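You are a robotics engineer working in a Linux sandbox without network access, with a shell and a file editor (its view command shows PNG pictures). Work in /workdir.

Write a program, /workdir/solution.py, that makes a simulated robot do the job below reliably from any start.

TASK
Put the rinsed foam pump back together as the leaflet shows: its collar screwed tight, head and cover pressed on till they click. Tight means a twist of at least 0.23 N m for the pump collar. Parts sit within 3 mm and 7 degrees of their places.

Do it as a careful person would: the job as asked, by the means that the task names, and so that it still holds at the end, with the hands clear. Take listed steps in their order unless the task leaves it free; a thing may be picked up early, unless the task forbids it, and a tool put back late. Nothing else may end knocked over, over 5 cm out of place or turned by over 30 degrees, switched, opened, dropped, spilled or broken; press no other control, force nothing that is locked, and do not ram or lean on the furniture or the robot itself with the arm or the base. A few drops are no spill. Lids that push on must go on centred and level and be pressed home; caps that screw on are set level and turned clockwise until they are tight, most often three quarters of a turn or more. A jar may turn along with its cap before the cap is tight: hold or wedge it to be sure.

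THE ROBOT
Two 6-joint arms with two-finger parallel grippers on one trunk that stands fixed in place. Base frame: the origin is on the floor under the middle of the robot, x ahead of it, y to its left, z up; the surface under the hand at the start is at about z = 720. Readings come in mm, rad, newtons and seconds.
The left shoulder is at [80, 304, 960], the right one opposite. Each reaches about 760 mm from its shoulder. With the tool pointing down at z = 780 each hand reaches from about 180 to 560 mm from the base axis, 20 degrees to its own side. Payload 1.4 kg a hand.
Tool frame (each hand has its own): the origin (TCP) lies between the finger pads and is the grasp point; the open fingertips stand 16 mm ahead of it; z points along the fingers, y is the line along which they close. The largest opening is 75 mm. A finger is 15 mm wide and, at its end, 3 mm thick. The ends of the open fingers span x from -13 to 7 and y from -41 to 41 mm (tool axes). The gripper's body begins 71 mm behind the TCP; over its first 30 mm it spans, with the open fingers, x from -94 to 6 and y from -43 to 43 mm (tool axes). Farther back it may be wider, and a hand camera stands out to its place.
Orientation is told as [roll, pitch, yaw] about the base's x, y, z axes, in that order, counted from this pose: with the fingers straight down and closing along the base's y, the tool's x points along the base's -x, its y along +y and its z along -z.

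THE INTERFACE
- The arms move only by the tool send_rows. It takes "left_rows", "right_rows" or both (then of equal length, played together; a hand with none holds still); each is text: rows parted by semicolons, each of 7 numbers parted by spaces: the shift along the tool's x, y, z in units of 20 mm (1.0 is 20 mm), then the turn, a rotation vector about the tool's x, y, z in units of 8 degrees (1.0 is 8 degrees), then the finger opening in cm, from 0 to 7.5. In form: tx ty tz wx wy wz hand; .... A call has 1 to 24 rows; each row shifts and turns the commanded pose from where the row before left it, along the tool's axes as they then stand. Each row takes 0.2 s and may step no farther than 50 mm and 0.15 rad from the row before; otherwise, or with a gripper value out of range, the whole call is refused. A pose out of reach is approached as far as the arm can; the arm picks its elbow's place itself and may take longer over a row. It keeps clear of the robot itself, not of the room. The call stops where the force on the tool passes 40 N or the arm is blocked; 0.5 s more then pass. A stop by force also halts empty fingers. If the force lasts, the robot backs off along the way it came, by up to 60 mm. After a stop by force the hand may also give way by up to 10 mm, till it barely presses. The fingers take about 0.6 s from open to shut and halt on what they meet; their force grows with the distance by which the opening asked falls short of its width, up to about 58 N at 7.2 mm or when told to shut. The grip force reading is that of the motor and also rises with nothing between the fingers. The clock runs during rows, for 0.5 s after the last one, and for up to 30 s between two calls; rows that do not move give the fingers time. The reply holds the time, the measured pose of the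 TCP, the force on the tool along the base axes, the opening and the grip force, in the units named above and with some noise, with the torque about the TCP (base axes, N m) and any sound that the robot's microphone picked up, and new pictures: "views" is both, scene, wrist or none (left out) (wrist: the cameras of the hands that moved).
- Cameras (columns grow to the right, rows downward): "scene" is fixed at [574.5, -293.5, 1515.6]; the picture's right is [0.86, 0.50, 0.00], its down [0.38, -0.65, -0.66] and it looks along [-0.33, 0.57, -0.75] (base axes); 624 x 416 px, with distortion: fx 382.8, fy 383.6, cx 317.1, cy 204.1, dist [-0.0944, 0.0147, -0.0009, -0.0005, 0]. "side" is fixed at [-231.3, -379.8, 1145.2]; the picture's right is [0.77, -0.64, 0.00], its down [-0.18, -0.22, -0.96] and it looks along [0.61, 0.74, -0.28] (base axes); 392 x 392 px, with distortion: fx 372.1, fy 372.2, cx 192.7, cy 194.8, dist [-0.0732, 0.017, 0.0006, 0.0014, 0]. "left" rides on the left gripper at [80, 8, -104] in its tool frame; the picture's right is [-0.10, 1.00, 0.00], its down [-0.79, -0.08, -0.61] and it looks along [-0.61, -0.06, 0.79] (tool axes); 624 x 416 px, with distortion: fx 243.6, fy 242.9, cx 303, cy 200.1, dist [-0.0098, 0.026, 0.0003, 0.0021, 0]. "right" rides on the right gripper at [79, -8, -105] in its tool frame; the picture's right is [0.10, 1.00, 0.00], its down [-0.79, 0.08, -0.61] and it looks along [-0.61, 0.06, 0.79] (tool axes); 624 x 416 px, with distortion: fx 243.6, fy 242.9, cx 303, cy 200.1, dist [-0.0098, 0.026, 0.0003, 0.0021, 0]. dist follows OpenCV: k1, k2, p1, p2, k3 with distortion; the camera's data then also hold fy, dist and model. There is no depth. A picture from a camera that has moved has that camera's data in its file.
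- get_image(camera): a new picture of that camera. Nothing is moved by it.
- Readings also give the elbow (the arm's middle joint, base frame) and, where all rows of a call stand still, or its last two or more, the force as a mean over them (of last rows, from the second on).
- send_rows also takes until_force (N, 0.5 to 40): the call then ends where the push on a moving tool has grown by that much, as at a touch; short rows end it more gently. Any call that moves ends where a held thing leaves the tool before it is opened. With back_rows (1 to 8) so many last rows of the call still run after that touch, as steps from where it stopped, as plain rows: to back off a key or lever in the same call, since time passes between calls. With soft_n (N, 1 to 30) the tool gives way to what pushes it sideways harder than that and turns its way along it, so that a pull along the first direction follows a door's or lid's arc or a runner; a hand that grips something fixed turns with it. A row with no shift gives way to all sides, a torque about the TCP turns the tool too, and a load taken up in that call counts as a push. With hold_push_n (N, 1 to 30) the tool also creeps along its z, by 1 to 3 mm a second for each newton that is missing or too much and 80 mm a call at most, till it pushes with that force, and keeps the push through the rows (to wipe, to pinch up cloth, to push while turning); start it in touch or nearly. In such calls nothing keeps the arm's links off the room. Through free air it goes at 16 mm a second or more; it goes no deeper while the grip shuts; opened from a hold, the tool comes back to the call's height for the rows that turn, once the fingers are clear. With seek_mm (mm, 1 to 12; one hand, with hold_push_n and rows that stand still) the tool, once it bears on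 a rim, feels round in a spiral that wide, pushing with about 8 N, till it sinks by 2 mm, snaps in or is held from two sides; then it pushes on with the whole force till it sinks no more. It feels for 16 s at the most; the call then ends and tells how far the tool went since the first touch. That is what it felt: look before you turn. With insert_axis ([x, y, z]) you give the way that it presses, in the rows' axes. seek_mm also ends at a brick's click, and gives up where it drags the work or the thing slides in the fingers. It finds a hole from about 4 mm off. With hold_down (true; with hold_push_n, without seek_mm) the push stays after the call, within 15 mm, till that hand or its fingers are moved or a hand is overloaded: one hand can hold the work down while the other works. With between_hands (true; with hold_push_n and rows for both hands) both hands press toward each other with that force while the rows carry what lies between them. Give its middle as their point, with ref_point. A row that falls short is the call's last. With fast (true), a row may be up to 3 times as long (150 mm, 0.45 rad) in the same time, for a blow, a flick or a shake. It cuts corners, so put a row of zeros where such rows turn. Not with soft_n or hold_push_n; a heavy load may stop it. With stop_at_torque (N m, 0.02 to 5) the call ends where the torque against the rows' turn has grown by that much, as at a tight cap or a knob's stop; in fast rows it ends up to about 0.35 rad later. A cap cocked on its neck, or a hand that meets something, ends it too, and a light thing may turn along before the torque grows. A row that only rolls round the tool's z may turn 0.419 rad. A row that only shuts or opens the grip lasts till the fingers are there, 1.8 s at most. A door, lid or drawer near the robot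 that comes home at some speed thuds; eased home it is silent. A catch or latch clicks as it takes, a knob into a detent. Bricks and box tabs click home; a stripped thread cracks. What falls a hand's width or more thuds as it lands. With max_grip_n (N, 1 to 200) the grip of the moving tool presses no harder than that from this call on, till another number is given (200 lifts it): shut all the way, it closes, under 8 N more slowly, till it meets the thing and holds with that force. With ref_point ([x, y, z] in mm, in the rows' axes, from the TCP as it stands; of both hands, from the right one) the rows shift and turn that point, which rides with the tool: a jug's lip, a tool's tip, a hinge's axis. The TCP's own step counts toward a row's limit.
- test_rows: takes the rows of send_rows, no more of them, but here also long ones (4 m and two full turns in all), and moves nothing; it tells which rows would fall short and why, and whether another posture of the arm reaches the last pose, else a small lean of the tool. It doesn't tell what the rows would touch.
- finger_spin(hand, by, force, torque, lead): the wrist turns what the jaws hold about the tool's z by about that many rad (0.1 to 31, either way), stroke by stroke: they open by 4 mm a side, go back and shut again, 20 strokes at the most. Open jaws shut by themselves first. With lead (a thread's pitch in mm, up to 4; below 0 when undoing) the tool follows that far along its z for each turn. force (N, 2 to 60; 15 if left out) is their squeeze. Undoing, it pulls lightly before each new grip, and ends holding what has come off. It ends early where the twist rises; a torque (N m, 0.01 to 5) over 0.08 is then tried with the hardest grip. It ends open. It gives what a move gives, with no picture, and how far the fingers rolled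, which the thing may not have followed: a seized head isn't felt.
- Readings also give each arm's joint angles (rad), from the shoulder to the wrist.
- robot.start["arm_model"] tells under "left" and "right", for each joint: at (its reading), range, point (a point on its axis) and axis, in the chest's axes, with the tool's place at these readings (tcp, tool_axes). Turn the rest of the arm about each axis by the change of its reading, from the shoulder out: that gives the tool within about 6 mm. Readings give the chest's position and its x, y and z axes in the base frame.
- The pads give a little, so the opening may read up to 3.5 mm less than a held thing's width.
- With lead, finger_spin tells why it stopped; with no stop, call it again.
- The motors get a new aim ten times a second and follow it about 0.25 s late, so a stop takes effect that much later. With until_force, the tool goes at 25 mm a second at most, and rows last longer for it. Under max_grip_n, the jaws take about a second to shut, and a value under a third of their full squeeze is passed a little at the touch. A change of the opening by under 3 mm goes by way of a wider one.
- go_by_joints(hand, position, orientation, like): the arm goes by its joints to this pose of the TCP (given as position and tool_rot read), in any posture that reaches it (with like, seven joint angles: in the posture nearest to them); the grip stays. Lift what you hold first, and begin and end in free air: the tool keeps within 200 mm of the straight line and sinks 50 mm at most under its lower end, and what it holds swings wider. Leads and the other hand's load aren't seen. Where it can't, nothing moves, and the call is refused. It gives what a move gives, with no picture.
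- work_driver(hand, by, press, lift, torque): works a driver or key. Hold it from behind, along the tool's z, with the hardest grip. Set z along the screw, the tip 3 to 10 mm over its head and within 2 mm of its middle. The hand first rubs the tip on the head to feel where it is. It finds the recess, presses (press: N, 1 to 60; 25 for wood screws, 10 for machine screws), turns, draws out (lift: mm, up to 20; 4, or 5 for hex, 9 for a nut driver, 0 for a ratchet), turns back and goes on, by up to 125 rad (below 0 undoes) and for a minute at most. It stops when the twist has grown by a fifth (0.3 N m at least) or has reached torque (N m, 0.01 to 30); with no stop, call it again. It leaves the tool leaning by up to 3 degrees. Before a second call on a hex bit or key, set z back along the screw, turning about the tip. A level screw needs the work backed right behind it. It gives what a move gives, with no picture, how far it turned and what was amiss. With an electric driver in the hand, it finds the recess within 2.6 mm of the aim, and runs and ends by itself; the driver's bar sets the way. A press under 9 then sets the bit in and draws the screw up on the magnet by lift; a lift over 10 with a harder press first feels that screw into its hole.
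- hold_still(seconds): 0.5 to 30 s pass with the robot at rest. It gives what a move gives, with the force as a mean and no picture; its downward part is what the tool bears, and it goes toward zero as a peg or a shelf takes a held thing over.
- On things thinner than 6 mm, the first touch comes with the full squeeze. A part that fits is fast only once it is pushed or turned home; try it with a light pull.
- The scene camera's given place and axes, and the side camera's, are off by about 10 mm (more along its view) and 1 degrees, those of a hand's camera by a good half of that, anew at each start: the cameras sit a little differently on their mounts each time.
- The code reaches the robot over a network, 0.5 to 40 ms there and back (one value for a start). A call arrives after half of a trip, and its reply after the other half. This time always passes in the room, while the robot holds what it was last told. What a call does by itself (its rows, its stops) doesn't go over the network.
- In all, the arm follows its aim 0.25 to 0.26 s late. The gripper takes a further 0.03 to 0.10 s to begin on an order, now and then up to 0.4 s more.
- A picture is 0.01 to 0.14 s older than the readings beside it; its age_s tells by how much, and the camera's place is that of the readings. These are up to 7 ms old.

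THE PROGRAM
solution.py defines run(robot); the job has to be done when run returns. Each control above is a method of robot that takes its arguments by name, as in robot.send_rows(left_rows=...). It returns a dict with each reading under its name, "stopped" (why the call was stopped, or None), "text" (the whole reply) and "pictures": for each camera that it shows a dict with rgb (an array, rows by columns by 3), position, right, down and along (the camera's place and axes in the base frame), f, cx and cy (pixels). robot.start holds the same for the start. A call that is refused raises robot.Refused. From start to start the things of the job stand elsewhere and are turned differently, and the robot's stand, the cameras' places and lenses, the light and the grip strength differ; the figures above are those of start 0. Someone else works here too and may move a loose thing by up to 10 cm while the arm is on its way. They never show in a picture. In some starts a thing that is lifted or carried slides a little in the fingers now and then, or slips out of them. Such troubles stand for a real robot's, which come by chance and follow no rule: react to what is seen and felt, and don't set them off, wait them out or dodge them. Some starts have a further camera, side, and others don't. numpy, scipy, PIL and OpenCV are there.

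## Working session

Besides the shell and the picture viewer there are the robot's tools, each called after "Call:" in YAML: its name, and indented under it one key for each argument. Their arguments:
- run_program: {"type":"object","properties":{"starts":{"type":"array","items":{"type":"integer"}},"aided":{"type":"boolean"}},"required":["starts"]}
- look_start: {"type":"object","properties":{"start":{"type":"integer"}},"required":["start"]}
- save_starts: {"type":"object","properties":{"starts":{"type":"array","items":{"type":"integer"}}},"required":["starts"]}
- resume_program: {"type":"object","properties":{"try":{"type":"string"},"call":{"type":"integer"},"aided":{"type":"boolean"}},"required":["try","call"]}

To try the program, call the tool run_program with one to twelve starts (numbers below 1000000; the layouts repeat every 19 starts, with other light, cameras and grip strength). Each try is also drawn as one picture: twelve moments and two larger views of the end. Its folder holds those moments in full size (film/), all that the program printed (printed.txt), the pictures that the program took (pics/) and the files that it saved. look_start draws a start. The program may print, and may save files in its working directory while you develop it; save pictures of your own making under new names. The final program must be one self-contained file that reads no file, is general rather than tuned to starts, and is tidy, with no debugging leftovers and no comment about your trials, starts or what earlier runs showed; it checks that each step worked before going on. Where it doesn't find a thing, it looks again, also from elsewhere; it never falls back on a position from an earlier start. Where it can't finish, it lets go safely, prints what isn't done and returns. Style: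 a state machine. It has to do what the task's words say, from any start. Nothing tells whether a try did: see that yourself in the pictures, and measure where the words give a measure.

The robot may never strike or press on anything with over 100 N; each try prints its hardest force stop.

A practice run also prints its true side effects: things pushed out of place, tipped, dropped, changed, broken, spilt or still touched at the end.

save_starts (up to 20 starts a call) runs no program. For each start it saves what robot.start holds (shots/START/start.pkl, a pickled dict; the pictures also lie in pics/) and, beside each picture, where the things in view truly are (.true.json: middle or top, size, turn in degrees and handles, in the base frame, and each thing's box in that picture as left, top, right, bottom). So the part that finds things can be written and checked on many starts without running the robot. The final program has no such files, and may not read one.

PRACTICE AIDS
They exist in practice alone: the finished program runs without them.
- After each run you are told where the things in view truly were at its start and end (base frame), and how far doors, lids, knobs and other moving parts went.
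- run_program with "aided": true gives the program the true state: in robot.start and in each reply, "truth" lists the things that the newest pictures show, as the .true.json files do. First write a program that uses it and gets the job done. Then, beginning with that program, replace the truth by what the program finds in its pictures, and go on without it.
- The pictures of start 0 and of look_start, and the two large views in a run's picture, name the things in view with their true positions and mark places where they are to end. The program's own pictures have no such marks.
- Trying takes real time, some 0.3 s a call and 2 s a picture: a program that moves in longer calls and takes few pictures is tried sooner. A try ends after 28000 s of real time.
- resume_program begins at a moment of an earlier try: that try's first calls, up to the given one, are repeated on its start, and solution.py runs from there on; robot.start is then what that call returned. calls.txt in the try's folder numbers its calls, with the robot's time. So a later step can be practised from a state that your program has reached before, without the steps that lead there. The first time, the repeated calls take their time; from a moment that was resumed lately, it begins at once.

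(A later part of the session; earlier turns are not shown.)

```bash
mkdir -p /workdir/dev; cd /workdir; cat > solution.py <<'EOF'
import numpy as np, os, time, pickle
from scipy.spatial.transform import Rotation as Rot
R0=np.diag([-1.,1.,-1.])
def rot(rpy): return Rot.from_euler('xyz',rpy).as_matrix()@R0
def rpy(R): return Rot.from_matrix(R@R0).as_euler('xyz')
def run(robot):
    print(os.getcwd(), [m for m in dir(robot) if not m.startswith('_')])
    print(robot.start.get('truth'))
    log=[]
    def show(tag,r,h='left'):
        print(tag,r['time_s'],r[h+'_position'],r[h+'_tool_rot'],r[h+'_ft_force'],r[h+'_finger_gap'],r[h+'_joint angles'],r['stopped'])
        log.append((tag,{k:v for k,v in r.items()}))
    show('s',robot.start)
    r=robot.send_rows(left_rows='0 0 0 0 0 0 7.5'); print(r['text']); show('zero',r)
    for k in range(3):
        r=robot.send_rows(left_rows='0 0 0 0 0 0 7.5'); show('zero',r)
    for ax in range(3):
        for s in (1,-1):
            for k in range(6):
                v=[0]*6; v[ax]=s*0.05
                r=robot.send_rows(left_rows=' '.join(map(str,v))+' 7.5'); show(f'ax{ax} {s}',r)
    r=robot.send_rows(left_rows='0 0 1 0 0 0 7.5;'*2+'0 0 0 0 0 0 7.5'); show('down40',r)
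    r=robot.hold_still(seconds=1); show('hold',r)
    r=robot.send_rows(left_rows='0 0 -1 0 0 0 7.5;'*2+'0 0 0 0 0 0 7.5'); show('up40',r)
    r=robot.hold_still(seconds=1); show('hold',r)
    print(robot.test_rows(left_rows='0 0 -5 0 0 0 7.5')['text'])
    r=robot.go_by_joints(hand='left',position=[420,250,1000],orientation=[0,-0.7,0]); show('gbj',r); print(r['text'])
    r=robot.get_image(camera='left'); print(r['text']); show('img',r)
    r=robot.go_by_joints(hand='left',position=[500,230,930],orientation=[0,-0.5,0]); show('gbj',r)
    r=robot.get_image(camera='left'); show('img',r)
    r=robot.go_by_joints(hand='left',position=[560,230,990],orientation=[0,-0.5,0]); show('gbj',r)
    r=robot.get_image(camera='left'); show('img',r)
    print(r.get('truth'))
EOF
```

```text
(no output)
```

Call:
run_program:
  starts: [0]
  aided: true

```text
start 0: the program crashed; ended at 36 s after 47 calls; force stops 0; side effects: none; picture: runs/003_start0/film.png
truly, at the start (base frame, mm): pump bottle middle [304.0, 473.0, 779.0], turned -115.0 degrees; pump barrel middle [323.0, 160.0, 732.0], turned 41.0 degrees; pump spring middle [424.0, 113.0, 738.0], turned -70.0 degrees; valve pin middle [326.0, 352.0, 748.0], turned -91.0 degrees; pump piston middle [365.0, 242.0, 743.0], turned 177.0 degrees; foam mesh middle [466.0, 169.0, 730.0], turned 177.0 degrees; pump collar middle [322.0, -2.0, 735.0], turned 162.0 degrees; pump head middle [410.0, 204.0, 734.0], turned 0.0 degrees; pump cover middle [468.0, -52.0, 747.0], turned 143.0 degrees; filter housing middle [305.0, -145.0, 785.0], turned -90.0 degrees; parts holder middle [371.0, 351.0, 762.0], turned -91.0 degrees; filter housing middle [393.0, -145.0, 785.0], turned -90.0 degrees; filter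 housing middle [481.0, -145.0, 785.0], turned -90.0 degrees; sediment cartridge middle [305.0, -240.0, 777.0], turned -90.0 degrees; drip grid middle [227.0, -200.0, 733.0], turned -90.0 degrees; carbon cartridge middle [393.0, -240.0, 777.0], turned -90.0 degrees
truly, at the end (base frame, mm): pump bottle middle [304.0, 473.0, 779.0], turned -115.0 degrees; pump barrel middle [323.0, 160.0, 732.0], turned 41.0 degrees; pump spring middle [424.0, 113.0, 738.0], turned -70.0 degrees; valve pin middle [326.0, 352.0, 748.0], turned -91.0 degrees; pump piston middle [365.0, 242.0, 743.0], turned 177.0 degrees; foam mesh middle [466.0, 169.0, 730.0], turned 177.0 degrees; pump collar middle [322.0, -2.0, 735.0], turned 162.0 degrees; pump head middle [410.0, 204.0, 734.0], turned 0.0 degrees; pump cover middle [468.0, -52.0, 747.0], turned 143.0 degrees; filter housing middle [305.0, -145.0, 785.0], turned -90.0 degrees; filter housing middle [393.0, -145.0, 785.0], turned -90.0 degrees; parts holder middle [371.0, 351.0, 762.0], turned -91.0 degrees; leaflet middle [643.0, 238.0, 853.0], turned -91.0 degrees; filter housing middle [481.0, -145.0, 785.0], turned -90.0 degrees; sediment cartridge middle [305.0, -240.0, 777.0], turned -90.0 degrees; drip grid middle [227.0, -200.0, 733.0], turned -90.0 degrees
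[290.3, 363.6, 975.1] [0.0, 0.017, -0.005] [0.7, 0.3, -0.1] 75.2 [-0.225, 0.051, 0.0, 1.796, 1.311, 1.574, -0.23] None
ax2 -1 29.8 [290.2, 363.4, 976.4] [0.0, 0.017, -0.005] [0.2, 0.4, -0.3] 75.2 [-0.223, 0.051, 0.0, 1.791, 1.316, 1.574, -0.23] None
down40 30.9 [291.3, 363.9, 937.9] [0.002, 0.009, -0.005] [0.5, -1.1, 0.3] 75.2 [-0.225, 0.063, 0.0, 1.93, 1.157, 1.574, -0.23] None
hold 32.5 [291.3, 363.9, 937.9] [0.002, 0.009, -0.005] [0.4, 0.1, 0.7] 75.2 [-0.225, 0.063, 0.0, 1.93, 1.157, 1.574, -0.23] None
up40 33.6 [291.1, 363.5, 975.1] [0.0, 0.019, -0.005] [-1.1, 0.1, -0.6] 75.2 [-0.223, 0.056, 0.0, 1.791, 1.312, 1.574, -0.229] None
hold 35.2 [291.2, 363.5, 975.2] [0.0, 0.019, -0.005] [-0.2, 0.7, -0.5] 75.2 [-0.223, 0.056, 0.0, 1.791, 1.312, 1.574, -0.229] None
left hand would fall short: row 1 (row 1: joint 4 at its end (1 is at the shoulder); short by 47.0 mm and 0.0 rad; no clear posture reaches the last pose from here; it does with the tool turned by [0.192, -0.192, 0.0] rad about the base axes)
gbj 36.2 [421.3, 249.8, 1000.0] [0.002, -0.7, -0.002] [-2.9, 1.2, -2.2] 75.2 [0.173, -0.103, 0.0, 1.955, 0.597, 1.682, 0.133] None
time_s: 36.2
left_position: [421.3, 249.8, 1000.0]
left_tool_rot: [0.002, -0.7, -0.002]
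left_ft_force: [-2.9, 1.2, -2.2]
left_ft_torque: [-0.02, -0.05, -0.04]
left_finger_gap: 75.2
left_gripper_force: 0.1
left_joint angles: [0.173, -0.103, 0.0, 1.955, 0.597, 1.682, 0.133]
left_elbow: [53.7, 300.9, 1223.6]
right_position: [272.9, 8.6, 977.4]
right_tool_rot: [0.005, 0.002, 0.0]
right_ft_force: [2.1, 1.3, 0.5]
right_ft_torque: [-0.04, 0.02, -0.02]
right_finger_gap: 74.9
right_gripper_force: 0.0
right_joint angles: [0.873, 0.515, 0.0, 1.185, 1.438, 1.566, 0.873]
right_elbow: [158.0, -184.8, 1189.9]
chest position: [-0.1, -0.0, 960.0]
chest axes: [[1.0, 0.0, 0.0], [0.0, 1.0, 0.0], [0.0, 0.0, 1.0]]
taken
Traceback (most recent call last):
  File "solution.py", line 28, in run
    r=robot.get_image(camera='left'); print(r['text']); show('img',r)
                                                        ~~~~^^^^^^^^^
  File "solution.py", line 11, in show
    print(tag,r['time_s'],r[h+'_position'],r[h+'_tool_rot'],r[h+'_ft_force'],r[h+'_finger_gap'],r[h+'_joint angles'],r['stopped'])
              ~^^^^^^^^^^
KeyError: 'time_s'
```

```bash
cd /workdir; ls -R runs/003_start0 | head -40; cut -c1-2500 runs/003_start0/printed.txt | head -80; head runs/003_start0/calls.txt
```

```text
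runs/003_start0:
calls.txt
film
film.png
pics
printed.txt
solution.py

runs/003_start0/film:
00_0s.png
01_5s.png
02_5s.png
03_10s.png
04_16s.png
05_16s.png
06_21s.png
07_21s.png
08_26s.png
09_32s.png
10_32s.png
11_36s.png

runs/003_start0/pics:
000_left.json
000_left.png
000_right.json
000_right.png
000_scene.json
000_scene.png
000_side.json
000_side.png
053_left.json
053_left.png
/workdir/runs/003_start0 ['Refused', 'start']
[{'name': 'pump bottle', 'centre': [304.0, 473.0, 779.0], 'size': [58.0, 58.0, 118.0], 'yaw': -115.0, 'tilt': 0, 'foot_top_z': [720.0, 838.0]}, {'name': 'pump barrel', 'centre': [323.0, 160.0, 732.0], 'size': [38.0, 38.0, 114.0], 'yaw': 41.0, 'tilt': 80, 'foot_top_z': [696.0, 768.0]}, {'name': 'pump spring', 'centre': [424.0, 113.0, 738.0], 'size': [10.0, 10.0, 36.0], 'yaw': -70.0, 'tilt': 0, 'foot_top_z': [720.0, 756.0]}, {'name': 'valve pin', 'centre': [326.0, 352.0, 748.0], 'size': [10.0, 10.0, 46.0], 'yaw': -91.0, 'tilt': 0, 'foot_top_z': [725.0, 771.0]}, {'name': 'pump piston', 'centre': [365.0, 242.0, 743.0], 'size': [27.0, 27.0, 47.0], 'yaw': 177.0, 'tilt': 0, 'foot_top_z': [720.0, 767.0]}, {'name': 'foam mesh', 'centre': [466.0, 169.0, 730.0], 'size': [12.0, 12.0, 20.0], 'yaw': 177.0, 'tilt': 0, 'foot_top_z': [720.0, 740.0]}, {'name': 'pump collar', 'centre': [322.0, -2.0, 735.0], 'size': [51.0, 51.0, 30.0], 'yaw': 162.0, 'tilt': 0, 'foot_top_z': [720.0, 750.0]}, {'name': 'pump head', 'centre': [410.0, 204.0, 734.0], 'size': [31.0, 36.0, 29.0], 'yaw': 0.0, 'tilt': 0, 'foot_top_z': [720.0, 749.0]}, {'name': 'pump cover', 'centre': [468.0, -52.0, 747.0], 'size': [52.0, 52.0, 54.0], 'yaw': 143.0, 'tilt': 0, 'foot_top_z': [720.0, 774.0]}, {'name': 'filter housing', 'centre': [305.0, -145.0, 785.0], 'size': [58.0, 58.0, 130.0], 'yaw': -90.0, 'tilt':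 0, 'foot_top_z': [720.0, 850.0]}, {'name': 'parts holder', 'centre': [371.0, 351.0, 762.0], 'size': [60.0, 230.0, 84.0], 'yaw': -91.0, 'tilt': 0, 'foot_top_z': [720.0, 804.0]}, {'name': 'filter housing', 'centre': [393.0, -145.0, 785.0], 'size': [58.0, 58.0, 130.0], 'yaw': -90.0, 'tilt': 0, 'foot_top_z': [720.0, 850.0]}, {'name': 'filter housing', 'centre': [481.0, -145.0, 785.0], 'size': [58.0, 58.0, 130.0], 'yaw': -90.0, 'tilt': 0, 'foot_top_z': [720.0, 850.0]}, {'name': 'sediment cartridge', 'centre': [305.0, -240.0, 777.0], 'size': [37.0, 37.0, 115.0], 'yaw': -90.0, 'tilt': 0, 'foot_top_z': [720.0, 835.0]}, {'name': 'drip grid', 'centre': [227.0, -200.0, 733.0], 'size': [70.0, 41.0, 26.0], 'yaw': -90.0, 'tilt': 0, 'foot_top_z': [720.0, 746.0]}, {'name': 'carbon cartridge', 'centre': [393.0, -240.0, 777.0], 'size': [37.0, 37.0, 115.0], 'yaw': -90.0, 'tilt': 0, 'foot_top_z': [720.0, 835.0]}]
s 0.0 [290.6, 363.7, 977.0] [0.0, 0.014, -0.005] [0.4, -0.2, -0.1] 75.2 [-0.225, 0.049, 0.0, 1.789, 1.318, 1.574, -0.23] None
time_s: 0.8
left_position: [290.6, 363.6, 977.0]
left_tool_rot: [0.0, 0.014, -0.005]
left_ft_force: [0.1, 0.5, 0.0]
left_mean force: [-0.13, -0.37, 0.17]
left_ft_torque: [0.02, 0.0, -0.03]
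left_finger_gap: 75.2
left_gripper_force: 0.1
left_joint angles: [-0.223, 0.049, 0.0, 1.789, 1.318, 1.574, -0.23]
left_elbow: [93.5, 305.8, 1223.4]
right_position: [272.7, 8.8, 977.4]
right_tool_rot: [0.005, 0.002, 0.002]
right_ft_force: [-0.8, 0.5, -0.8]
right_mean force: [0.17, -0.16, -0.37]
right_ft_torque: [-0.02, 0.0, -0.05]
right_finger_gap: 74.9
right_gripper_force: 0.0
right_joint angles: [0.874, 0.515, 0.0, 1.185, 1.438, 1.566, 0.873]
right_elbow: [158.0, -184.8, 1189.9]
left joints allow a turn about the tool's z of: [1.92, -2.443]
chest position: [-0.1, -0.0, 960.0]
chest axes: [[1.0, 0.0, 0.0], [0.0, 1.0, 0.0], [0.0, 0.0, 1.0]]
zero 0.8 [290.6, 363.6, 977.0] [0.0, 0.014, -0.005] [0.1, 0.5, 0.0] 75.2 [-0.223, 0.049, 0.0, 1.789, 1.318, 1.574, -0.23] None
zero 1.6 [290.6, 363.6, 977.0] [0.0, 0.014, -0.005] [0.1, -0.1, 0.0] 75.2 [-0.223, 0.049, 0.0, 1.789, 1.318, 1.574, -0.23] None
zero 2.3 [290.6, 363.6, 977.0] [0.0, 0.014, -0.005] [0.5, -0.2, 0.3] 75.2 [-0.223, 0.049, 0.0, 1.789, 1.318, 1.574, -0.23] None
zero 3.0 [290.6, 363.6, 977.0] [0.0, 0.014, -0.005] [-0.3, 0.7, 0.0] 75.2 [-0.223, 0.049, 0.0, 1.789, 1.318, 1.574, -0.23] None
ax0 1 3.8 [290.4, 363.3, 976.8] [0.0, 0.014, -0.007] [0.6, 0.4, 1.7] 75.2 [-0.223, 0.049, 0.0, 1.791, 1.316, 1.574, -0.23] None
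ax0 1 4.5 [289.6, 363.7, 976.5] [0.0, 0.016, -0.005] [1.8, -0.7, 0.2] 75.2 [-0.225, 0.047, 0.0, 1.794, 1.316, 1.574, -0.23] None
ax0 1 5.3 [288.6, 363.0, 976.8] [0.0, 0.016, -0.005] [-0.2, 0.0, 0.8] 75.2 [-0.225, 0.044, 0.0, 1.796, 1.316, 1.574, -0.23] None
ax0 1 6.0 [288.3, 363.2, 977.3] [0.0, 0.014, -0.005] [0.9, 0.0, -0.2] 75.2 [-0.225, 0.042, 0.0, 1.796, 1.318, 1.574, -0.23] None
ax0 1 6.8 [287.0, 363.0, 977.0] [0.0, 0.016, -0.005] [0.3, -0.2, 0.8] 75.2 [-0.225, 0.037, 0.0, 1.803, 1.316, 1.574, -0.23] None
ax0 1 7.5 [286.3, 363.1, 977.1] [0.0, 0.016, -0.005] [1.7, 0.3, -1.0] 75.2 [-0.227, 0.033, 0.0, 1.805, 1.318, 1.574, -0.232] None
ax0 -1 8.2 [285.9, 363.1, 976.9] [0.0, 0.016, -0.005] [0.5, -0.3, -0.6] 75.2 [-0.227, 0.033, 0.0, 1.806, 1.316, 1.574, -0.232] None
ax0 -1 9.0 [285.6, 363.9, 977.2] [0.0, 0.016, -0.004] [-0.7, -0.1, -0.7] 75.2 [-0.229, 0.033, 0.0, 1.806, 1.318, 1.574, -0.234] None
ax0 -1 9.7 [286.0, 363.5, 977.1] [0.0, 0.016, -0.005] [-1.0, -1.5, -0.6] 75.2 [-0.227, 0.033, 0.0, 1.806, 1.318, 1.574, -0.232] None
ax0 -1 10.5 [287.2, 363.6, 977.0] [0.0, 0.016, -0.007] [-1.1, -0.1, -0.8] 75.2 [-0.227, 0.038, 0.0, 1.801, 1.318, 1.574, -0.234] None
ax0 -1 11.2 [288.2, 363.6, 977.0] [0.0, 0.016, -0.007] [-1.3, -0.5, -1.0] 75.2 [-0.227, 0.042, 0.0, 1.798, 1.318, 1.574, -0.232] None
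ax0 -1 11.9 [288.2, 363.6, 977.0] [0.0, 0.016, -0.007] [0.3, -0.5, -0.2] 75.2 [-0.227, 0.042, 0.0, 1.798, 1.318, 1.574, -0.234] None
ax1 1 12.7 [289.2, 364.0, 977.0] [0.0, 0.016, -0.005] [-0.7, 0.5, -0.7] 75.2 [-0.227, 0.047, 0.0, 1.792, 1.318, 1.574, -0.234] None
ax1 1 13.4 [289.4, 364.4, 977.0] [0.0, 0.016, -0.005] [-1.5, -0.7, -1.5] 75.2 [-0.229, 0.047, 0.0, 1.792, 1.318, 1.574, -0.234] None
ax1 1 14.2 [289.2, 365.3, 976.8] [0.0, 0.016, -0.005] [-1.1, -0.6, 0.1] 75.2 [-0.232, 0.047, 0.0, 1.792, 1.318, 1.574, -0.237] None
ax1 1 14.9 [289.0, 366.5, 976.8] [0.0, 0.016, -0.004] [-0.1, -1.3, 0.5] 75.2 [-0.236, 0.047, 0.0, 1.792, 1.318, 1.574, -0.241] None
ax1 1 15.7 [289.5, 368.0, 977.0] [0.0, 0.016, -0.004] [-1.0, 0.0, -1.0] 75.2 [-0.241, 0.052, 0.0, 1.787, 1.318, 1.574, -0.244] None
ax1 1 16.4 [289.4, 368.9, 976.8] [0.0, 0.016, -0.004] [-0.3, -0.3, -0.1] 75.2 [-0.244, 0.051, 0.0, 1.787, 1.318, 1.574, -0.248] None
ax1 -1 17.2 [289.5, 368.5, 976.8] [0.0, 0.016, -0.005] [-0.1, -0.9, -0.4] 75.2 [-0.243, 0.051, 0.0, 1.789, 1.318, 1.574, -0.248] None
ax1 -1 17.9 [289.7, 368.3, 976.9] [0.0, 0.016, -0.005] [-1.1, -0.3, 0.3] 75.2 [-0.241, 0.051, 0.0, 1.787, 1.318, 1.574, -0.246] None
ax1 -1 18.6 [289.7, 367.4, 976.8] [0.0, 0.016, -0.005] [0.0, 0.0, 0.1] 75.2 [-0.237, 0.051, 0.0, 1.789, 1.318, 1.574, -0.243] None
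ax1 -1 19.4 [290.1, 366.1, 977.0] [0.0, 0.016, -0.005] [0.2, -0.4, 1.0] 75.2 [-0.234, 0.051, 0.0, 1.789, 1.318, 1.574, -0.239] None
ax1 -1 20.1 [290.2, 365.7, 977.0] [0.0, 0.016, -0.005] [-0.5, -0.1, 0.2] 75.2 [-0.232, 0.051, 0.0, 1.789, 1.318, 1.574, -0.239] None
ax1 -1 20.9 [290.4, 364.5, 977.1] [0.0, 0.016, -0.007] [-0.2, 0.8, 0.7] 75.2 [-0.227, 0.051, 0.0, 1.789, 1.318, 1.574, -0.234] None
ax2 1 21.6 [291.2, 363.8, 976.2] [0.0, 0.014, -0.007] [0.1, 0.2, 1.0] 75.2 [-0.225, 0.051, 0.0, 1.791, 1.314, 1.574, -0.232] None
ax2 1 22.4 [290.1, 363.7, 975.1] [0.0, 0.018, -0.007] [0.4, 0.8, -0.3] 75.2 [-0.225, 0.051, 0.0, 1.796, 1.312, 1.574, -0.232] None
ax2 1 23.1 [291.2, 363.9, 975.0] [0.0, 0.012, -0.007] [1.9, 0.8, 2.7] 75.2 [-0.223, 0.051, 0.0, 1.796, 1.307, 1.574, -0.23] None
ax2 1 23.9 [290.2, 363.6, 972.9] [0.0, 0.016, -0.005] [1.4, 0.4, 0.1] 75.2 [-0.225, 0.051, 0.0, 1.805, 1.302, 1.574, -0.232] None
ax2 1 24.6 [290.3, 364.0, 972.4] [0.0, 0.016, -0.005] [0.7, 0.0, -0.4] 75.2 [-0.227, 0.051, 0.0, 1.806, 1.299, 1.574, -0.232] None
ax2 1 25.4 [290.4, 364.1, 971.7] [0.0, 0.016, -0.005] [0.7, -0.1, 1.3] 75.2 [-0.227, 0.051, 0.0, 1.81, 1.297, 1.574, -0.232] None
ax2 -1 26.1 [290.0, 363.9, 971.9] [0.0, 0.017, -0.005] [0.2, 0.3, -0.5] 75.2 [-0.227, 0.051, 0.0, 1.808, 1.299, 1.574, -0.232] None
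ax2 -1 26.8 [289.9, 363.8, 972.6] [0.0, 0.017, -0.005] [-1.3, -0.2, -1.0] 75.2 [-0.225, 0.051, 0.0, 1.806, 1.302, 1.574, -0.23] None
ax2 -1 27.6 [290.1, 363.9, 972.7] [0.0, 0.017, -0.005] [0.4, 0.1, -1.1] 75.2 [-0.225, 0.051, 0.0, 1.805, 1.302, 1.574, -0.23] None
ax2 -1 28.3 [289.3, 363.7, 973.1] [0.0, 0.019, -0.005] [0.1, 0.2, -1.3] 75.2 [-0.225, 0.051, 0.0, 1.805, 1.306, 1.574, -0.23] None
ax2 -1 29.1 [290.3, 363.6, 975.1] [0.0, 0.017, -0.005] [0.7, 0.3, -0.1] 75.2 [-0.225, 0.051, 0.0, 1.796, 1.311, 1.574, -0.23] None
ax2 -1 29.8 [290.2, 363.4, 976.4] [0.0, 0.017, -0.005] [0.2, 0.4, -0.3] 75.2 [-0.223, 0.051, 0.0, 1.791, 1.316, 1.574, -0.23] None
down40 30.9 [291.3, 363.9, 937.9] [0.002, 0.009, -0.005] [0.5, -1.1, 0.3] 75.2 [-0.225, 0.063, 0.0, 1.93, 1.157, 1.574, -0.23] None
hold 32.5 [291.3, 363.9, 937.9] [0.002, 0.009, -0.005] [0.4, 0.1, 0.7] 75.2 [-0.225, 0.063, 0.0, 1.93, 1.157, 1.574, -0.23] None
up40 33.6 [291.1, 363.5, 975.1] [0.0, 0.019, -0.005] [-1.1, 0.1, -0.6] 75.2 [-0.223, 0.056, 0.0, 1.791, 1.312, 1.574, -0.229] None
hold 35.2 [291.2, 363.5, 975.2] [0.0, 0.019, -0.005] [-0.2, 0.7, -0.5] 75.2 [-0.223, 0.056, 0.0, 1.791, 1.312, 1.574, -0.229] None
left hand would fall short: row 1 (row 1: joint 4 at its end (1 is at the shoulder); short by 47.0 mm and 0.0 rad; no clear posture reaches the last pose from here; it does with the tool turned by [0.192, -0.192, 0.0] rad about the base axes)
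gbj 36.2 [421.3, 249.8, 1000.0] [0.002, -0.7, -0.002] [-2.9, 1.2, -2.2] 75.2 [0.173, -0.103, 0.0, 1.955, 0.597, 1.682, 0.133] None
time_s: 36.2
left_position: [421.3, 249.8, 1000.0]
left_tool_rot: [0.002, -0.7, -0.002]
left_ft_force: [-2.9, 1.2, -2.2]
left_ft_torque: [-0.02, -0.05, -0.04]
left_finger_gap: 75.2
left_gripper_force: 0.1
left_joint angles: [0.173, -0.103, 0.0, 1.955, 0.597, 1.682, 0.133]
left_elbow: [53.7, 300.9, 1223.6]
1 0.8 s send_rows
2 1.6 s send_rows
3 2.3 s send_rows
4 3.0 s send_rows
5 3.8 s send_rows
6 4.5 s send_rows
7 5.3 s send_rows
8 6.0 s send_rows
9 6.8 s send_rows
10 7.5 s send_rows
```

View /workdir/runs/003_start0/film.png

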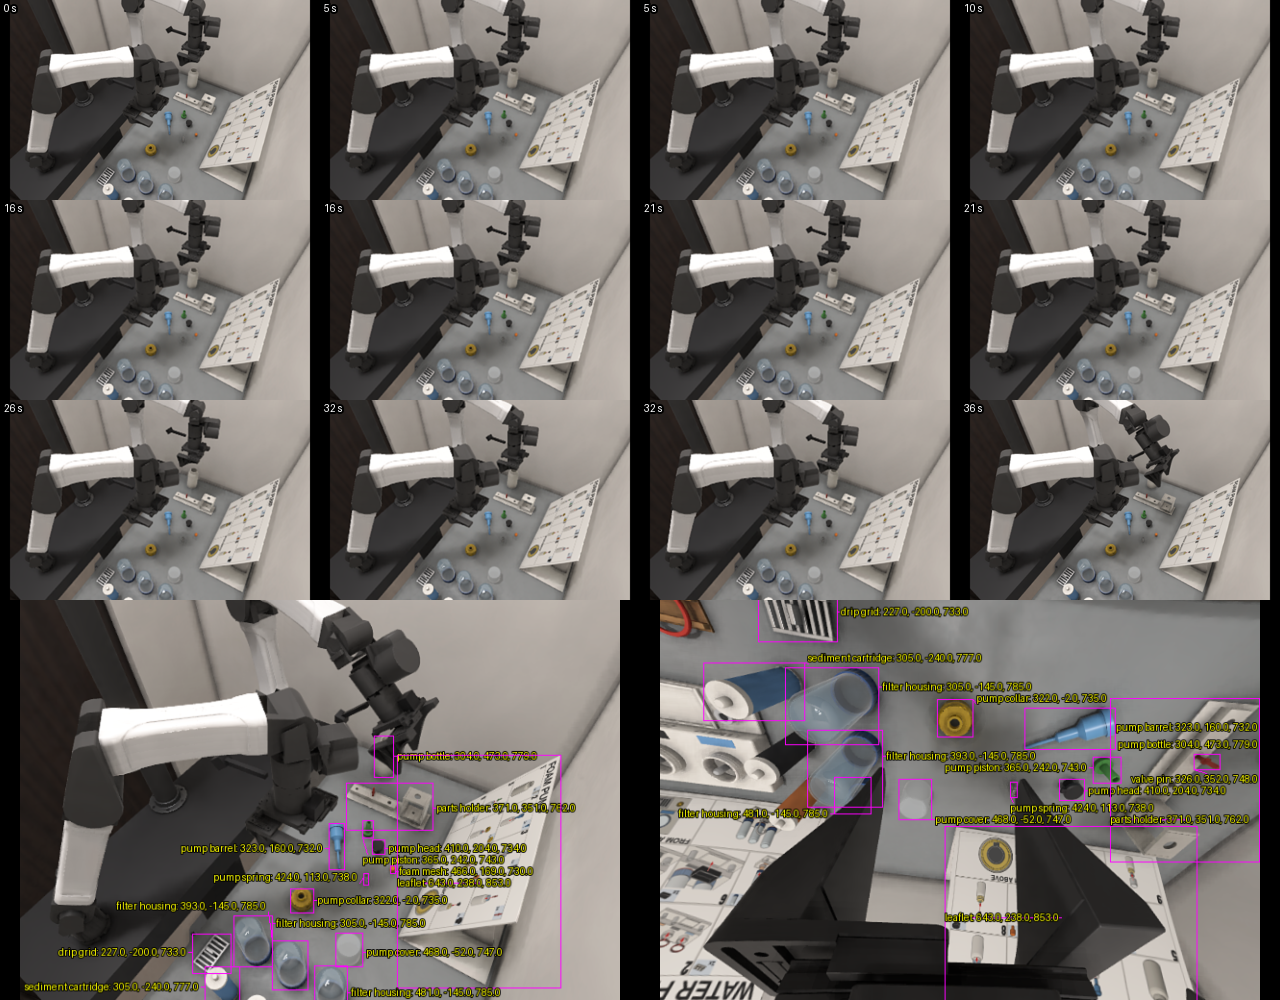

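```bash
cd /workdir; cat > dev/base.py <<'EOF'
import numpy as np, os, time, pickle, cv2
from scipy.spatial.transform import Rotation as Rot
R0=np.diag([-1.,1.,-1.])
def rot(rpy): return Rot.from_euler('xyz',rpy).as_matrix()@R0
def rpy(R): return Rot.from_matrix(R@R0).as_euler('xyz')
def rv(v): return Rot.from_rotvec(v).as_matrix()
def lg(R): return Rot.from_matrix(R).as_rotvec()
J=[0,1,3,4,5,6]
class Kin:
    def __init__(s,start,h):
        m=start['arm_model'][h]; c=np.array(start['chest position'])
        s.q0=np.array(m['at'])[J]; s.lim=np.array(m['range'])[J]
        s.pt=np.array(m['point'])[J]+c; s.ax=np.array(m['axis'])[J]; s.ax/=np.linalg.norm(s.ax,axis=1)[:,None]
        s.p0=np.array(m['tcp'])+c; s.R0=Rot.from_matrix(np.array(m['tool_axes']).T).as_matrix()
    def fk(s,q):
        R=np.eye(3); t=np.zeros(3); pts=[];axs=[]
        for i in range(6):
            pts.append(R@s.pt[i]+t); axs.append(R@s.ax[i])
            Q=rv(s.ax[i]*(q[i]-s.q0[i])); t=t+R@(s.pt[i]-Q@s.pt[i]); R=R@Q
        return R@s.p0+t,R@s.R0,np.array(pts),np.array(axs)
    def ik(s,p,R,q=None):
        q=(s.q0 if q is None else q).copy()
        for it in range(60):
            P,Q,pts,axs=s.fk(q)
            e=np.r_[(p-P)/200,lg(R@Q.T)]
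            if np.abs(e).max()<1e-4: break
            Jm=np.vstack([np.cross(axs,P-pts).T/200,axs.T])
            d=np.linalg.solve(Jm.T@Jm+1e-3*np.eye(6),Jm.T@e)
            q=np.clip(q+d*min(1,0.5/np.abs(d).max()),s.lim[:,0],s.lim[:,1])
        return q,np.abs(e).max()<2e-3,np.minimum(q-s.lim[:,0],s.lim[:,1]-q).min()
class Arm:
    def __init__(s,robot,h):
        s.robot=robot; s.h=h; s.r=robot.start; s.kin=Kin(robot.start,h) if 'arm_model' in robot.start else None
        s.pc,s.Rc=s.p,s.R; s.g=7.5
    @property
    def p(s): return np.array(s.r[s.h+'_position'],float)
    @property
    def R(s): return rot(s.r[s.h+'_tool_rot'])
    @property
    def q(s): return np.array(s.r[s.h+'_joint angles'])[J]
    def move(s,p=None,R=None,g=None,step=25,astep=0.12,still=0,**kw):
        p=s.pc if p is None else np.array(p,float); R=s.Rc if R is None else R
        if g is not None: s.g=g
        w=lg(s.Rc.T@R); n=int(max(1,np.ceil(np.linalg.norm(p-s.pc)/step),np.ceil(np.linalg.norm(w)/astep)))
        rows=[];Ri=s.Rc;d=(p-s.pc)/n
        for i in range(n):
            rows.append(' '.join('%.4f'%v for v in np.r_[Ri.T@d/20,w/n/np.radians(8),s.g])); Ri=Ri@rv(w/n)
        rows+=['0 0 0 0 0 0 %.2f'%s.g]*still
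        for i in range(0,len(rows),24):
            s.r=s.robot.send_rows(**{s.h+'_rows':';'.join(rows[i:i+24])},**kw)
            if s.r['stopped']: break
        s.pc,s.Rc=p,R
        if s.r['stopped']: s.pc,s.Rc=s.p,s.R
        return s.r
    def joints(s,p,R,**kw):
        s.r=s.robot.go_by_joints(hand=s.h,position=list(map(float,p)),orientation=list(map(float,rpy(R))),**kw); s.pc,s.Rc=np.array(p,float),R
    def show(s,tag=''):
        r=s.r;h=s.h
        print(tag,h,r['time_s'],'p',s.p,'dp',np.round(s.p-s.pc,1),'dR',np.round(np.degrees(lg(s.R@s.Rc.T)),1),'F',r[h+'_ft_force'],'gap',r[h+'_finger_gap'],r[h+'_gripper_force'],r['stopped'])
    def pic(s,tag,cam=None):
        r=s.robot.get_image(camera=cam or s.h); p=r['pictures'][cam or s.h]
        pickle.dump(dict(pic=p,r={k:v for k,v in s.r.items() if k!='pictures'},truth=r.get('truth')),open(tag+'.pkl','wb'))
        return p
EOF
cat > dev/reach.py <<'EOF'
import sys; sys.path.insert(0,'/workdir/dev')
from base import *
st=pickle.load(open('/workdir/shots/0/start.pkl','rb'))
K={h:Kin(st,h) for h in('left','right')}
k=K['left']
print(np.round(k.fk(np.array([0,0,1.5708,1.5708,1.5708,0]))[2],1),k.fk(np.array([0,0,1.5708,1.5708,1.5708,0]))[:2])
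for z in (740,860,900,950):
  for pitch in (0,-0.2,-0.5,0.3):
    s=''
    for r in range(100,640,30):
        q,ok,m=k.ik(np.array([60+r,300,z]),rot([0,pitch,0]))
        s+=' %d:%s'%(r,'%.2f'%m if ok else '-')
    print(z,pitch,s)
EOF
python3 dev/reach.py
cat > solution.py <<'EOF'
import sys; sys.path.insert(0,'/workdir/dev')
from base import *
def run(robot):
    T={t['name'].split()[-1]:t for t in robot.start['truth']}
    L=Arm(robot,'left'); R=Arm(robot,'right')
    R.move([250,-330,970],rot([0,0,0])); R.show()
    L.move([430,240,960],rot([0,-0.5,0])); L.show(); L.pic('leaf0')
    L.move([500,240,900],rot([0,-0.5,0])); L.show(); L.pic('leaf1')
    L.move([540,300,960],rot([0,-0.5,0])); L.show(); L.pic('leaf2')
    L.move([540,180,960],rot([0,-0.5,0])); L.show(); L.pic('leaf3')
    L.move([400,240,900],rot([0,0,0]))
    for n in ['collar','cover','spring','mesh','head','piston','barrel','pin','bottle']:
        c=np.array(T[n]['centre']); top=T[n]['foot_top_z'][1]
        yaw=np.arctan2(c[1]-300,c[0]-60)*0.6
        L.move([L.pc[0],L.pc[1],890]); L.move([c[0],c[1],890],rot([0,0,yaw])); L.show(n); L.pic(n+'0')
        L.move([c[0],c[1],max(top+15,775)]); L.show(n); L.pic(n+'1')
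        if n not in('bottle','pin'):
            L.move([c[0]+30,c[1],max(top+25,790)],rot([0,-0.3,yaw])); L.show(n); L.pic(n+'2')
    L.move([L.pc[0],L.pc[1],900])
EOF
```

```text
[[  59.9  300.   919.1]
 [  79.9  299.9  960. ]
 [  79.9  300.  1224. ]
 [ 324.9  300.  1283.9]
 [ 364.4  300.  1209.9]
 [ 324.9  300.1 1174.6]] (array([ 280.87687176,  300.06733503, 1043.70405518]), array([[-9.99999968e-01,  1.54584874e-05, -2.54088581e-04],
       [ 1.54516130e-05,  1.00000000e+00,  2.70574174e-05],
       [ 2.54088999e-04,  2.70534904e-05, -9.99999967e-01]]))
740 0  100:0.16 130:0.28 160:0.41 190:0.53 220:0.66 250:0.79 280:0.94 310:1.04 340:0.96 370:0.87 400:0.78 430:0.67 460:0.52 490:0.25 520:- 550:- 580:- 610:-
740 -0.2  100:- 130:0.09 160:0.21 190:0.33 220:0.45 250:0.58 280:0.71 310:0.85 340:0.99 370:1.14 400:1.12 430:1.03 460:0.93 490:0.81 520:0.64 550:- 580:- 610:-
740 -0.5  100:- 130:- 160:- 190:0.04 220:0.16 250:0.28 280:0.40 310:0.53 340:0.66 370:0.79 400:0.93 430:1.08 460:1.24 490:1.20 520:1.11 550:1.00 580:0.86 610:0.40
740 0.3  100:0.44 130:0.57 160:0.70 190:0.83 220:0.87 250:0.79 280:0.70 310:0.61 340:0.50 370:0.38 400:0.22 430:- 460:- 490:- 520:- 550:- 580:- 610:-
860 0  100:0.41 130:0.50 160:0.60 190:0.71 220:0.71 250:0.70 280:0.67 310:0.62 340:0.57 370:0.51 400:0.42 430:0.32 460:0.15 490:- 520:- 550:- 580:- 610:-
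860 -0.2  100:0.31 130:0.38 160:0.46 190:0.55 220:0.65 250:0.76 280:0.88 310:0.87 340:0.84 370:0.79 400:0.73 430:0.66 460:0.57 490:0.45 520:0.15 550:- 580:- 610:-
860 -0.5  100:0.19 130:0.20 160:0.25 190:0.31 220:0.39 250:0.48 280:0.58 310:0.69 340:0.80 370:0.93 400:1.06 430:1.16 460:1.10 490:1.04 520:0.95 550:0.85 580:0.69 610:-
860 0.3  100:0.53 130:0.53 160:0.51 190:0.48 220:0.44 250:0.39 280:0.33 310:0.26 340:0.17 370:0.06 400:- 430:- 460:- 490:- 520:- 550:- 580:- 610:-
900 0  100:0.42 130:0.48 160:0.52 190:0.54 220:0.54 250:0.53 280:0.51 310:0.48 340:0.43 370:0.37 400:0.28 430:0.16 460:- 490:- 520:- 550:- 580:- 610:-
900 -0.2  100:0.45 130:0.52 160:0.59 190:0.67 220:0.71 250:0.73 280:0.73 310:0.71 340:0.68 370:0.65 400:0.59 430:0.52 460:0.43 490:0.28 520:- 550:- 580:- 610:-
900 -0.5  100:0.35 130:0.36 160:0.40 190:0.45 220:0.52 250:0.60 280:0.69 310:0.79 340:0.90 370:1.02 400:1.04 430:1.01 460:0.96 490:0.90 520:0.82 550:0.70 580:0.42 610:-
900 0.3  100:0.33 130:0.35 160:0.34 190:0.32 220:0.29 250:0.25 280:0.20 310:0.13 340:0.04 370:- 400:- 430:- 460:- 490:- 520:- 550:- 580:- 610:-
950 0  100:0.21 130:0.26 160:0.31 190:0.33 220:0.34 250:0.34 280:0.32 310:0.29 340:0.24 370:0.17 400:0.08 430:- 460:- 490:- 520:- 550:- 580:- 610:-
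950 -0.2  100:0.26 130:0.35 160:0.42 190:0.47 220:0.50 250:0.52 280:0.52 310:0.51 340:0.49 370:0.46 400:0.40 430:0.33 460:0.21 490:- 520:- 550:- 580:- 610:-
950 -0.5  100:0.33 130:0.45 160:0.57 190:0.64 220:0.70 250:0.77 280:0.84 310:0.86 340:0.87 370:0.87 400:0.85 430:0.82 460:0.77 490:0.71 520:0.62 550:0.46 580:- 610:-
950 0.3  100:0.11 130:0.13 160:0.13 190:0.12 220:0.10 250:0.07 280:0.01 310:- 340:- 370:- 400:- 430:- 460:- 490:- 520:- 550:- 580:- 610:-
```

Call:
run_program:
  starts: [0]
  aided: true

```text
start 0: the program ran to its end; ended at 63 s after 70 calls; force stops 0; side effects: none; picture: runs/004_start0/film.png
truly, at the start (base frame, mm): pump bottle middle [304.0, 473.0, 779.0], turned -115.0 degrees; pump barrel middle [323.0, 160.0, 732.0], turned 41.0 degrees; pump spring middle [424.0, 113.0, 738.0], turned -70.0 degrees; valve pin middle [326.0, 352.0, 748.0], turned -91.0 degrees; pump piston middle [365.0, 242.0, 743.0], turned 177.0 degrees; foam mesh middle [466.0, 169.0, 730.0], turned 177.0 degrees; pump collar middle [322.0, -2.0, 735.0], turned 162.0 degrees; pump head middle [410.0, 204.0, 734.0], turned 0.0 degrees; pump cover middle [468.0, -52.0, 747.0], turned 143.0 degrees; filter housing middle [305.0, -145.0, 785.0], turned -90.0 degrees; parts holder middle [371.0, 351.0, 762.0], turned -91.0 degrees; filter housing middle [393.0, -145.0, 785.0], turned -90.0 degrees; filter housing middle [481.0, -145.0, 785.0], turned -90.0 degrees; sediment cartridge middle [305.0, -240.0, 777.0], turned -90.0 degrees; drip grid middle [227.0, -200.0, 733.0], turned -90.0 degrees; carbon cartridge middle [393.0, -240.0, 777.0], turned -90.0 degrees
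truly, at the end (base frame, mm): pump bottle middle [302.0, 510.0, 779.0], turned -146.0 degrees; pump barrel middle [326.0, 158.0, 732.0], turned 49.0 degrees; pump spring middle [424.0, 113.0, 738.0], turned -70.0 degrees; valve pin middle [326.0, 352.0, 748.0], turned -91.0 degrees; pump piston middle [365.0, 242.0, 743.0], turned 177.0 degrees; foam mesh middle [466.0, 169.0, 730.0], turned 177.0 degrees; pump collar middle [322.0, -2.0, 735.0], turned 162.0 degrees; pump head middle [410.0, 204.0, 734.0], turned 0.0 degrees; pump cover middle [468.0, -52.0, 747.0], turned 143.0 degrees; parts holder middle [371.0, 351.0, 762.0], turned -91.0 degrees; sediment cartridge middle [305.0, -240.0, 777.0], turned -90.0 degrees; seal ring middle [245.0, -352.0, 734.0], turned -90.0 degrees; carbon cartridge middle [393.0, -240.0, 777.0], turned -90.0 degrees; seal ring middle [245.0, -440.0, 734.0], turned -90.0 degrees; filter housing middle [305.0, -145.0, 785.0], turned -90.0 degrees; seal rest middle [245.0, -440.0, 726.0], turned -90.0 degrees
  12.5   0.3] dR [-3.1 -5.9 -2.2] F [2.0, -1.9, 0.9] gap 75.2 0.1 None
spring left 27.7 p [384.2 133.5 876.6] dp [-39.8  20.5 -13.4] dR [-3.  -6.1 -1.7] F [3.8, -2.4, 0.7] gap 75.2 0.1 None
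spring left 29.3 p [396.8 126.5 763.3] dp [-27.2  13.5 -11.7] dR [-3.  -6.4 -1.6] F [0.2, -0.6, 1.7] gap 75.2 0.1 None
spring left 30.5 p [423.1 126.2 779.2] dp [-30.9  13.2 -10.8] dR [-3.2 -5.7 -2. ] F [-2.6, 1.6, 0.6] gap 75.2 0.0 None
mesh left 33.0 p [426.  188.4 878.2] dp [-40.   19.4 -11.8] dR [-2.8 -6.4 -1.8] F [-4.4, 1.0, -0.5] gap 75.2 0.0 None
mesh left 34.6 p [441.8 181.8 766.1] dp [-24.2  12.8  -8.9] dR [-3.1 -6.4 -1.9] F [-0.1, -0.6, 0.5] gap 75.2 0.0 None
mesh left 35.8 p [467.6 181.  779.8] dp [-28.4  12.  -10.2] dR [-3.4 -6.1 -2.1] F [1.2, -0.3, -0.5] gap 75.2 0.0 None
head left 38.5 p [375.2 225.8 868.7] dp [-34.8  21.8 -21.3] dR [-2.6 -6.3 -1.9] F [4.0, -1.1, 0.0] gap 75.2 0.0 None
head left 40.1 p [388.  219.9 758.1] dp [-22.   15.9 -16.9] dR [-2.8 -6.7 -1.9] F [0.9, 0.6, 2.1] gap 75.2 0.1 None
head left 41.3 p [414.2 218.1 772.8] dp [-25.8  14.1 -17.2] dR [-3.1 -6.  -2.3] F [-1.3, 0.9, -0.3] gap 75.2 0.0 None
piston left 44.1 p [331.6 264.  863. ] dp [-33.4  22.  -27. ] dR [-3.1 -6.2 -2.1] F [-2.4, -0.6, -0.1] gap 75.2 0.2 None
piston left 45.7 p [343.3 259.6 755.8] dp [-21.7  17.6 -26.2] dR [-3.1 -6.4 -2.1] F [-0.8, 0.0, 1.1] gap 75.2 0.0 None
piston left 46.9 p [370.5 257.4 768.2] dp [-24.5  15.4 -23.8] dR [-3.  -5.9 -2.1] F [0.8, -0.3, -0.7] gap 75.2 0.1 None
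barrel left 49.8 p [284.6 184.  861.1] dp [-38.4  24.  -28.9] dR [-3.3 -6.2 -2.3] F [-3.3, 1.4, -0.2] gap 75.2 0.1 None
barrel left 51.4 p [296.8 176.7 758.7] dp [-26.2  16.7 -24.3] dR [-3.3 -6.3 -2. ] F [0.0, 0.5, 1.0] gap 75.2 0.1 None
barrel left 52.6 p [325.  176.9 768.9] dp [-28.   16.9 -24.1] dR [-3.3 -5.9 -1.9] F [-0.4, 0.2, -0.2] gap 75.2 0.2 None
pin left 56.2 p [295.8 372.6 852.6] dp [-30.2  20.6 -37.4] dR [-3.1 -6.4 -1.6] F [-2.4, -2.3, 0.2] gap 75.2 0.1 None
pin left 57.8 p [307.2 369.4 750.1] dp [-18.8  17.4 -35.9] dR [-3.3 -6.4 -1.9] F [0.0, 0.2, 0.4] gap 75.2 0.1 None
bottle left 60.9 p [280.4 455.  848.6] dp [0. 0. 0.] dR [0. 0. 0.] F [0.6, 0.2, -0.5] gap 75.2 0.0 stopped in row 5 (left hand): the arm was blocked (forearm on something outside); the commanded pose is now the measured one
bottle left 61.9 p [278.2 452.  851.7] dp [0. 0. 0.] dR [0. 0. 0.] F [0.3, -0.4, 0.0] gap 75.2 0.1 stopped in row 2 (left hand): the arm was blocked; the commanded pose is now the measured one
```

```bash
cd /workdir; head -12 runs/004_start0/printed.txt; python3 -c "
import pickle
for n in ['leaf0','leaf1','leaf2','leaf3']:
    d=pickle.load(open(f'runs/004_start0/{n}.pkl','rb')); print(d['r']['text'][:300], d['r']['text'][-300:]); print()
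"
python3 -c "
import pickle,cv2,numpy as np
ims=[pickle.load(open(f'runs/004_start0/{n}.pkl','rb'))['pic']['rgb'][::-1,::-1,::-1] for n in ['leaf0','leaf1','leaf2','leaf3']]
cv2.imwrite('pics/leaf.png',cv2.resize(np.vstack([np.hstack(ims[:2]),np.hstack(ims[2:])]),None,fx=1.5,fy=1.5,interpolation=cv2.INTER_CUBIC))
"
```

```text
 right 3.5 p [ 250.8 -332.9  968.4] dp [ 0.8 -2.9 -1.6] dR [-0.3  0.3  0.1] F [1.2, 0.8, -0.6] gap 74.9 0.0 None
 left 5.6 p [429.  241.  960.8] dp [-1.   1.   0.8] dR [-0.3  0.1 -0.3] F [-1.2, 0.9, -0.3] gap 75.2 0.1 None
 left 7.0 p [497.9 240.8 900.7] dp [-2.1  0.8  0.7] dR [ 0.2  0.3 -0. ] F [-2.8, -1.0, 0.5] gap 75.2 0.0 None
 left 8.5 p [538.8 300.8 961.8] dp [-1.2  0.8  1.8] dR [ 0.1 -0.2 -0. ] F [-4.8, -0.3, -1.6] gap 75.2 0.0 None
 left 10.1 p [539.8 177.9 961.3] dp [-0.2 -2.1  1.3] dR [-0.1 -0.1 -0.5] F [-6.5, 1.8, -3.1] gap 75.2 0.0 None
collar left 15.6 p [ 3.204e+02 -1.000e-01  8.904e+02] dp [-1.6  1.9  0.4] dR [-0.1 -0.2  0.2] F [-2.5, 3.1, -0.8] gap 75.2 0.0 None
collar left 17.2 p [321.6  -3.1 776.7] dp [-0.4 -1.1  1.7] dR [-0.1 -0.2  0.2] F [0.0, -1.1, 0.3] gap 75.2 0.0 None
collar left 18.4 p [351.1  -3.6 788.3] dp [-0.9 -1.6 -1.7] dR [0.1 0.2 0. ] F [1.6, -2.3, -0.6] gap 75.2 0.0 None
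cover left 21.2 p [420.2 -30.3 889.7] dp [-47.8  21.7  -0.3] dR [-2.6 -5.6 -2. ] F [1.3, -1.2, 0.0] gap 75.2 0.1 None
cover left 22.8 p [432.7 -40.3 793.8] dp [-35.3  11.7   4.8] dR [-3.2 -6.6 -1.9] F [-1.1, 0.2, 0.2] gap 75.2 0.1 None
cover left 24.2 p [459.3 -39.5 799.3] dp [-38.7  12.5   0.3] dR [-3.1 -5.9 -2.2] F [2.0, -1.9, 0.9] gap 75.2 0.1 None
spring left 27.7 p [384.2 133.5 876.6] dp [-39.8  20.5 -13.4] dR [-3.  -6.1 -1.7] F [3.8, -2.4, 0.7] gap 75.2 0.1 None
time_s: 5.6
left_position: [429.0, 241.0, 960.8]
left_tool_rot: [-0.005, -0.498, -0.002]
left_ft_force: [-1.2, 0.9, -0.3]
left_ft_torque: [-0.05, 0.04, -0.05]
left_finger_gap: 75.2
left_gripper_force: 0.1
left_joint angles: [0.175, 0.106, 0.0, 1.82, 0.724, 1.648, 0.152]
left_elbow: [106.0, 293.3, 12  74.9
right_gripper_force: 0.0
right_joint angles: [-0.133, -0.136, 0.0, 1.997, 1.279, 1.576, -0.136]
right_elbow: [42.5, -297.7, 1223.0]
left joints allow a turn about the tool's z of: [2.269, -1.92]
chest position: [-0.1, -0.0, 960.0]
chest axes: [[1.0, 0.0, 0.0], [0.0, 1.0, 0.0], [0.0, 0.0, 1.0]]

time_s: 7.0
left_position: [497.9, 240.8, 900.7]
left_tool_rot: [0.004, -0.495, -0.002]
left_ft_force: [-2.8, -1.0, 0.5]
left_ft_torque: [0.0, 0.07, 0.03]
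left_finger_gap: 75.2
left_gripper_force: 0.0
left_joint angles: [0.148, 0.408, 0.0, 1.681, 0.562, 1.644, 0.129]
left_elbow: [186.2, 283.0, 1200.  74.9
right_gripper_force: 0.1
right_joint angles: [-0.133, -0.136, 0.0, 1.997, 1.279, 1.576, -0.136]
right_elbow: [42.5, -297.7, 1223.0]
left joints allow a turn about the tool's z of: [2.269, -1.92]
chest position: [-0.1, -0.0, 960.0]
chest axes: [[1.0, 0.0, 0.0], [0.0, 1.0, 0.0], [0.0, 0.0, 1.0]]

time_s: 8.5
left_position: [538.8, 300.8, 961.8]
left_tool_rot: [0.002, -0.503, -0.001]
left_ft_force: [-4.8, -0.3, -1.6]
left_ft_torque: [0.0, 0.0, 0.0]
left_finger_gap: 75.2
left_gripper_force: 0.0
left_joint angles: [0.0, 0.513, 0.0, 1.283, 0.843, 1.573, -0.002]
left_elbow: [209.9, 297.2, 1189.9] 74.9
right_gripper_force: 0.0
right_joint angles: [-0.133, -0.136, 0.0, 1.997, 1.279, 1.576, -0.136]
right_elbow: [42.5, -297.7, 1223.0]
left joints allow a turn about the tool's z of: [2.094, -2.094]
chest position: [-0.1, -0.0, 960.0]
chest axes: [[1.0, 0.0, 0.0], [0.0, 1.0, 0.0], [0.0, 0.0, 1.0]]

time_s: 10.1
left_position: [539.8, 177.9, 961.3]
left_tool_rot: [-0.002, -0.501, -0.007]
left_ft_force: [-6.5, 1.8, -3.1]
left_ft_torque: [0.0, -0.04, -0.04]
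left_finger_gap: 75.2
left_gripper_force: 0.0
left_joint angles: [0.271, 0.597, 0.0, 1.152, 0.906, 1.695, 0.232]
left_elbow: [221.1, 254.8, 1 74.9
right_gripper_force: 0.0
right_joint angles: [-0.133, -0.136, 0.0, 1.997, 1.279, 1.576, -0.136]
right_elbow: [42.5, -297.7, 1223.0]
left joints allow a turn about the tool's z of: [2.269, -1.745]
chest position: [-0.1, -0.0, 960.0]
chest axes: [[1.0, 0.0, 0.0], [0.0, 1.0, 0.0], [0.0, 0.0, 1.0]]
```

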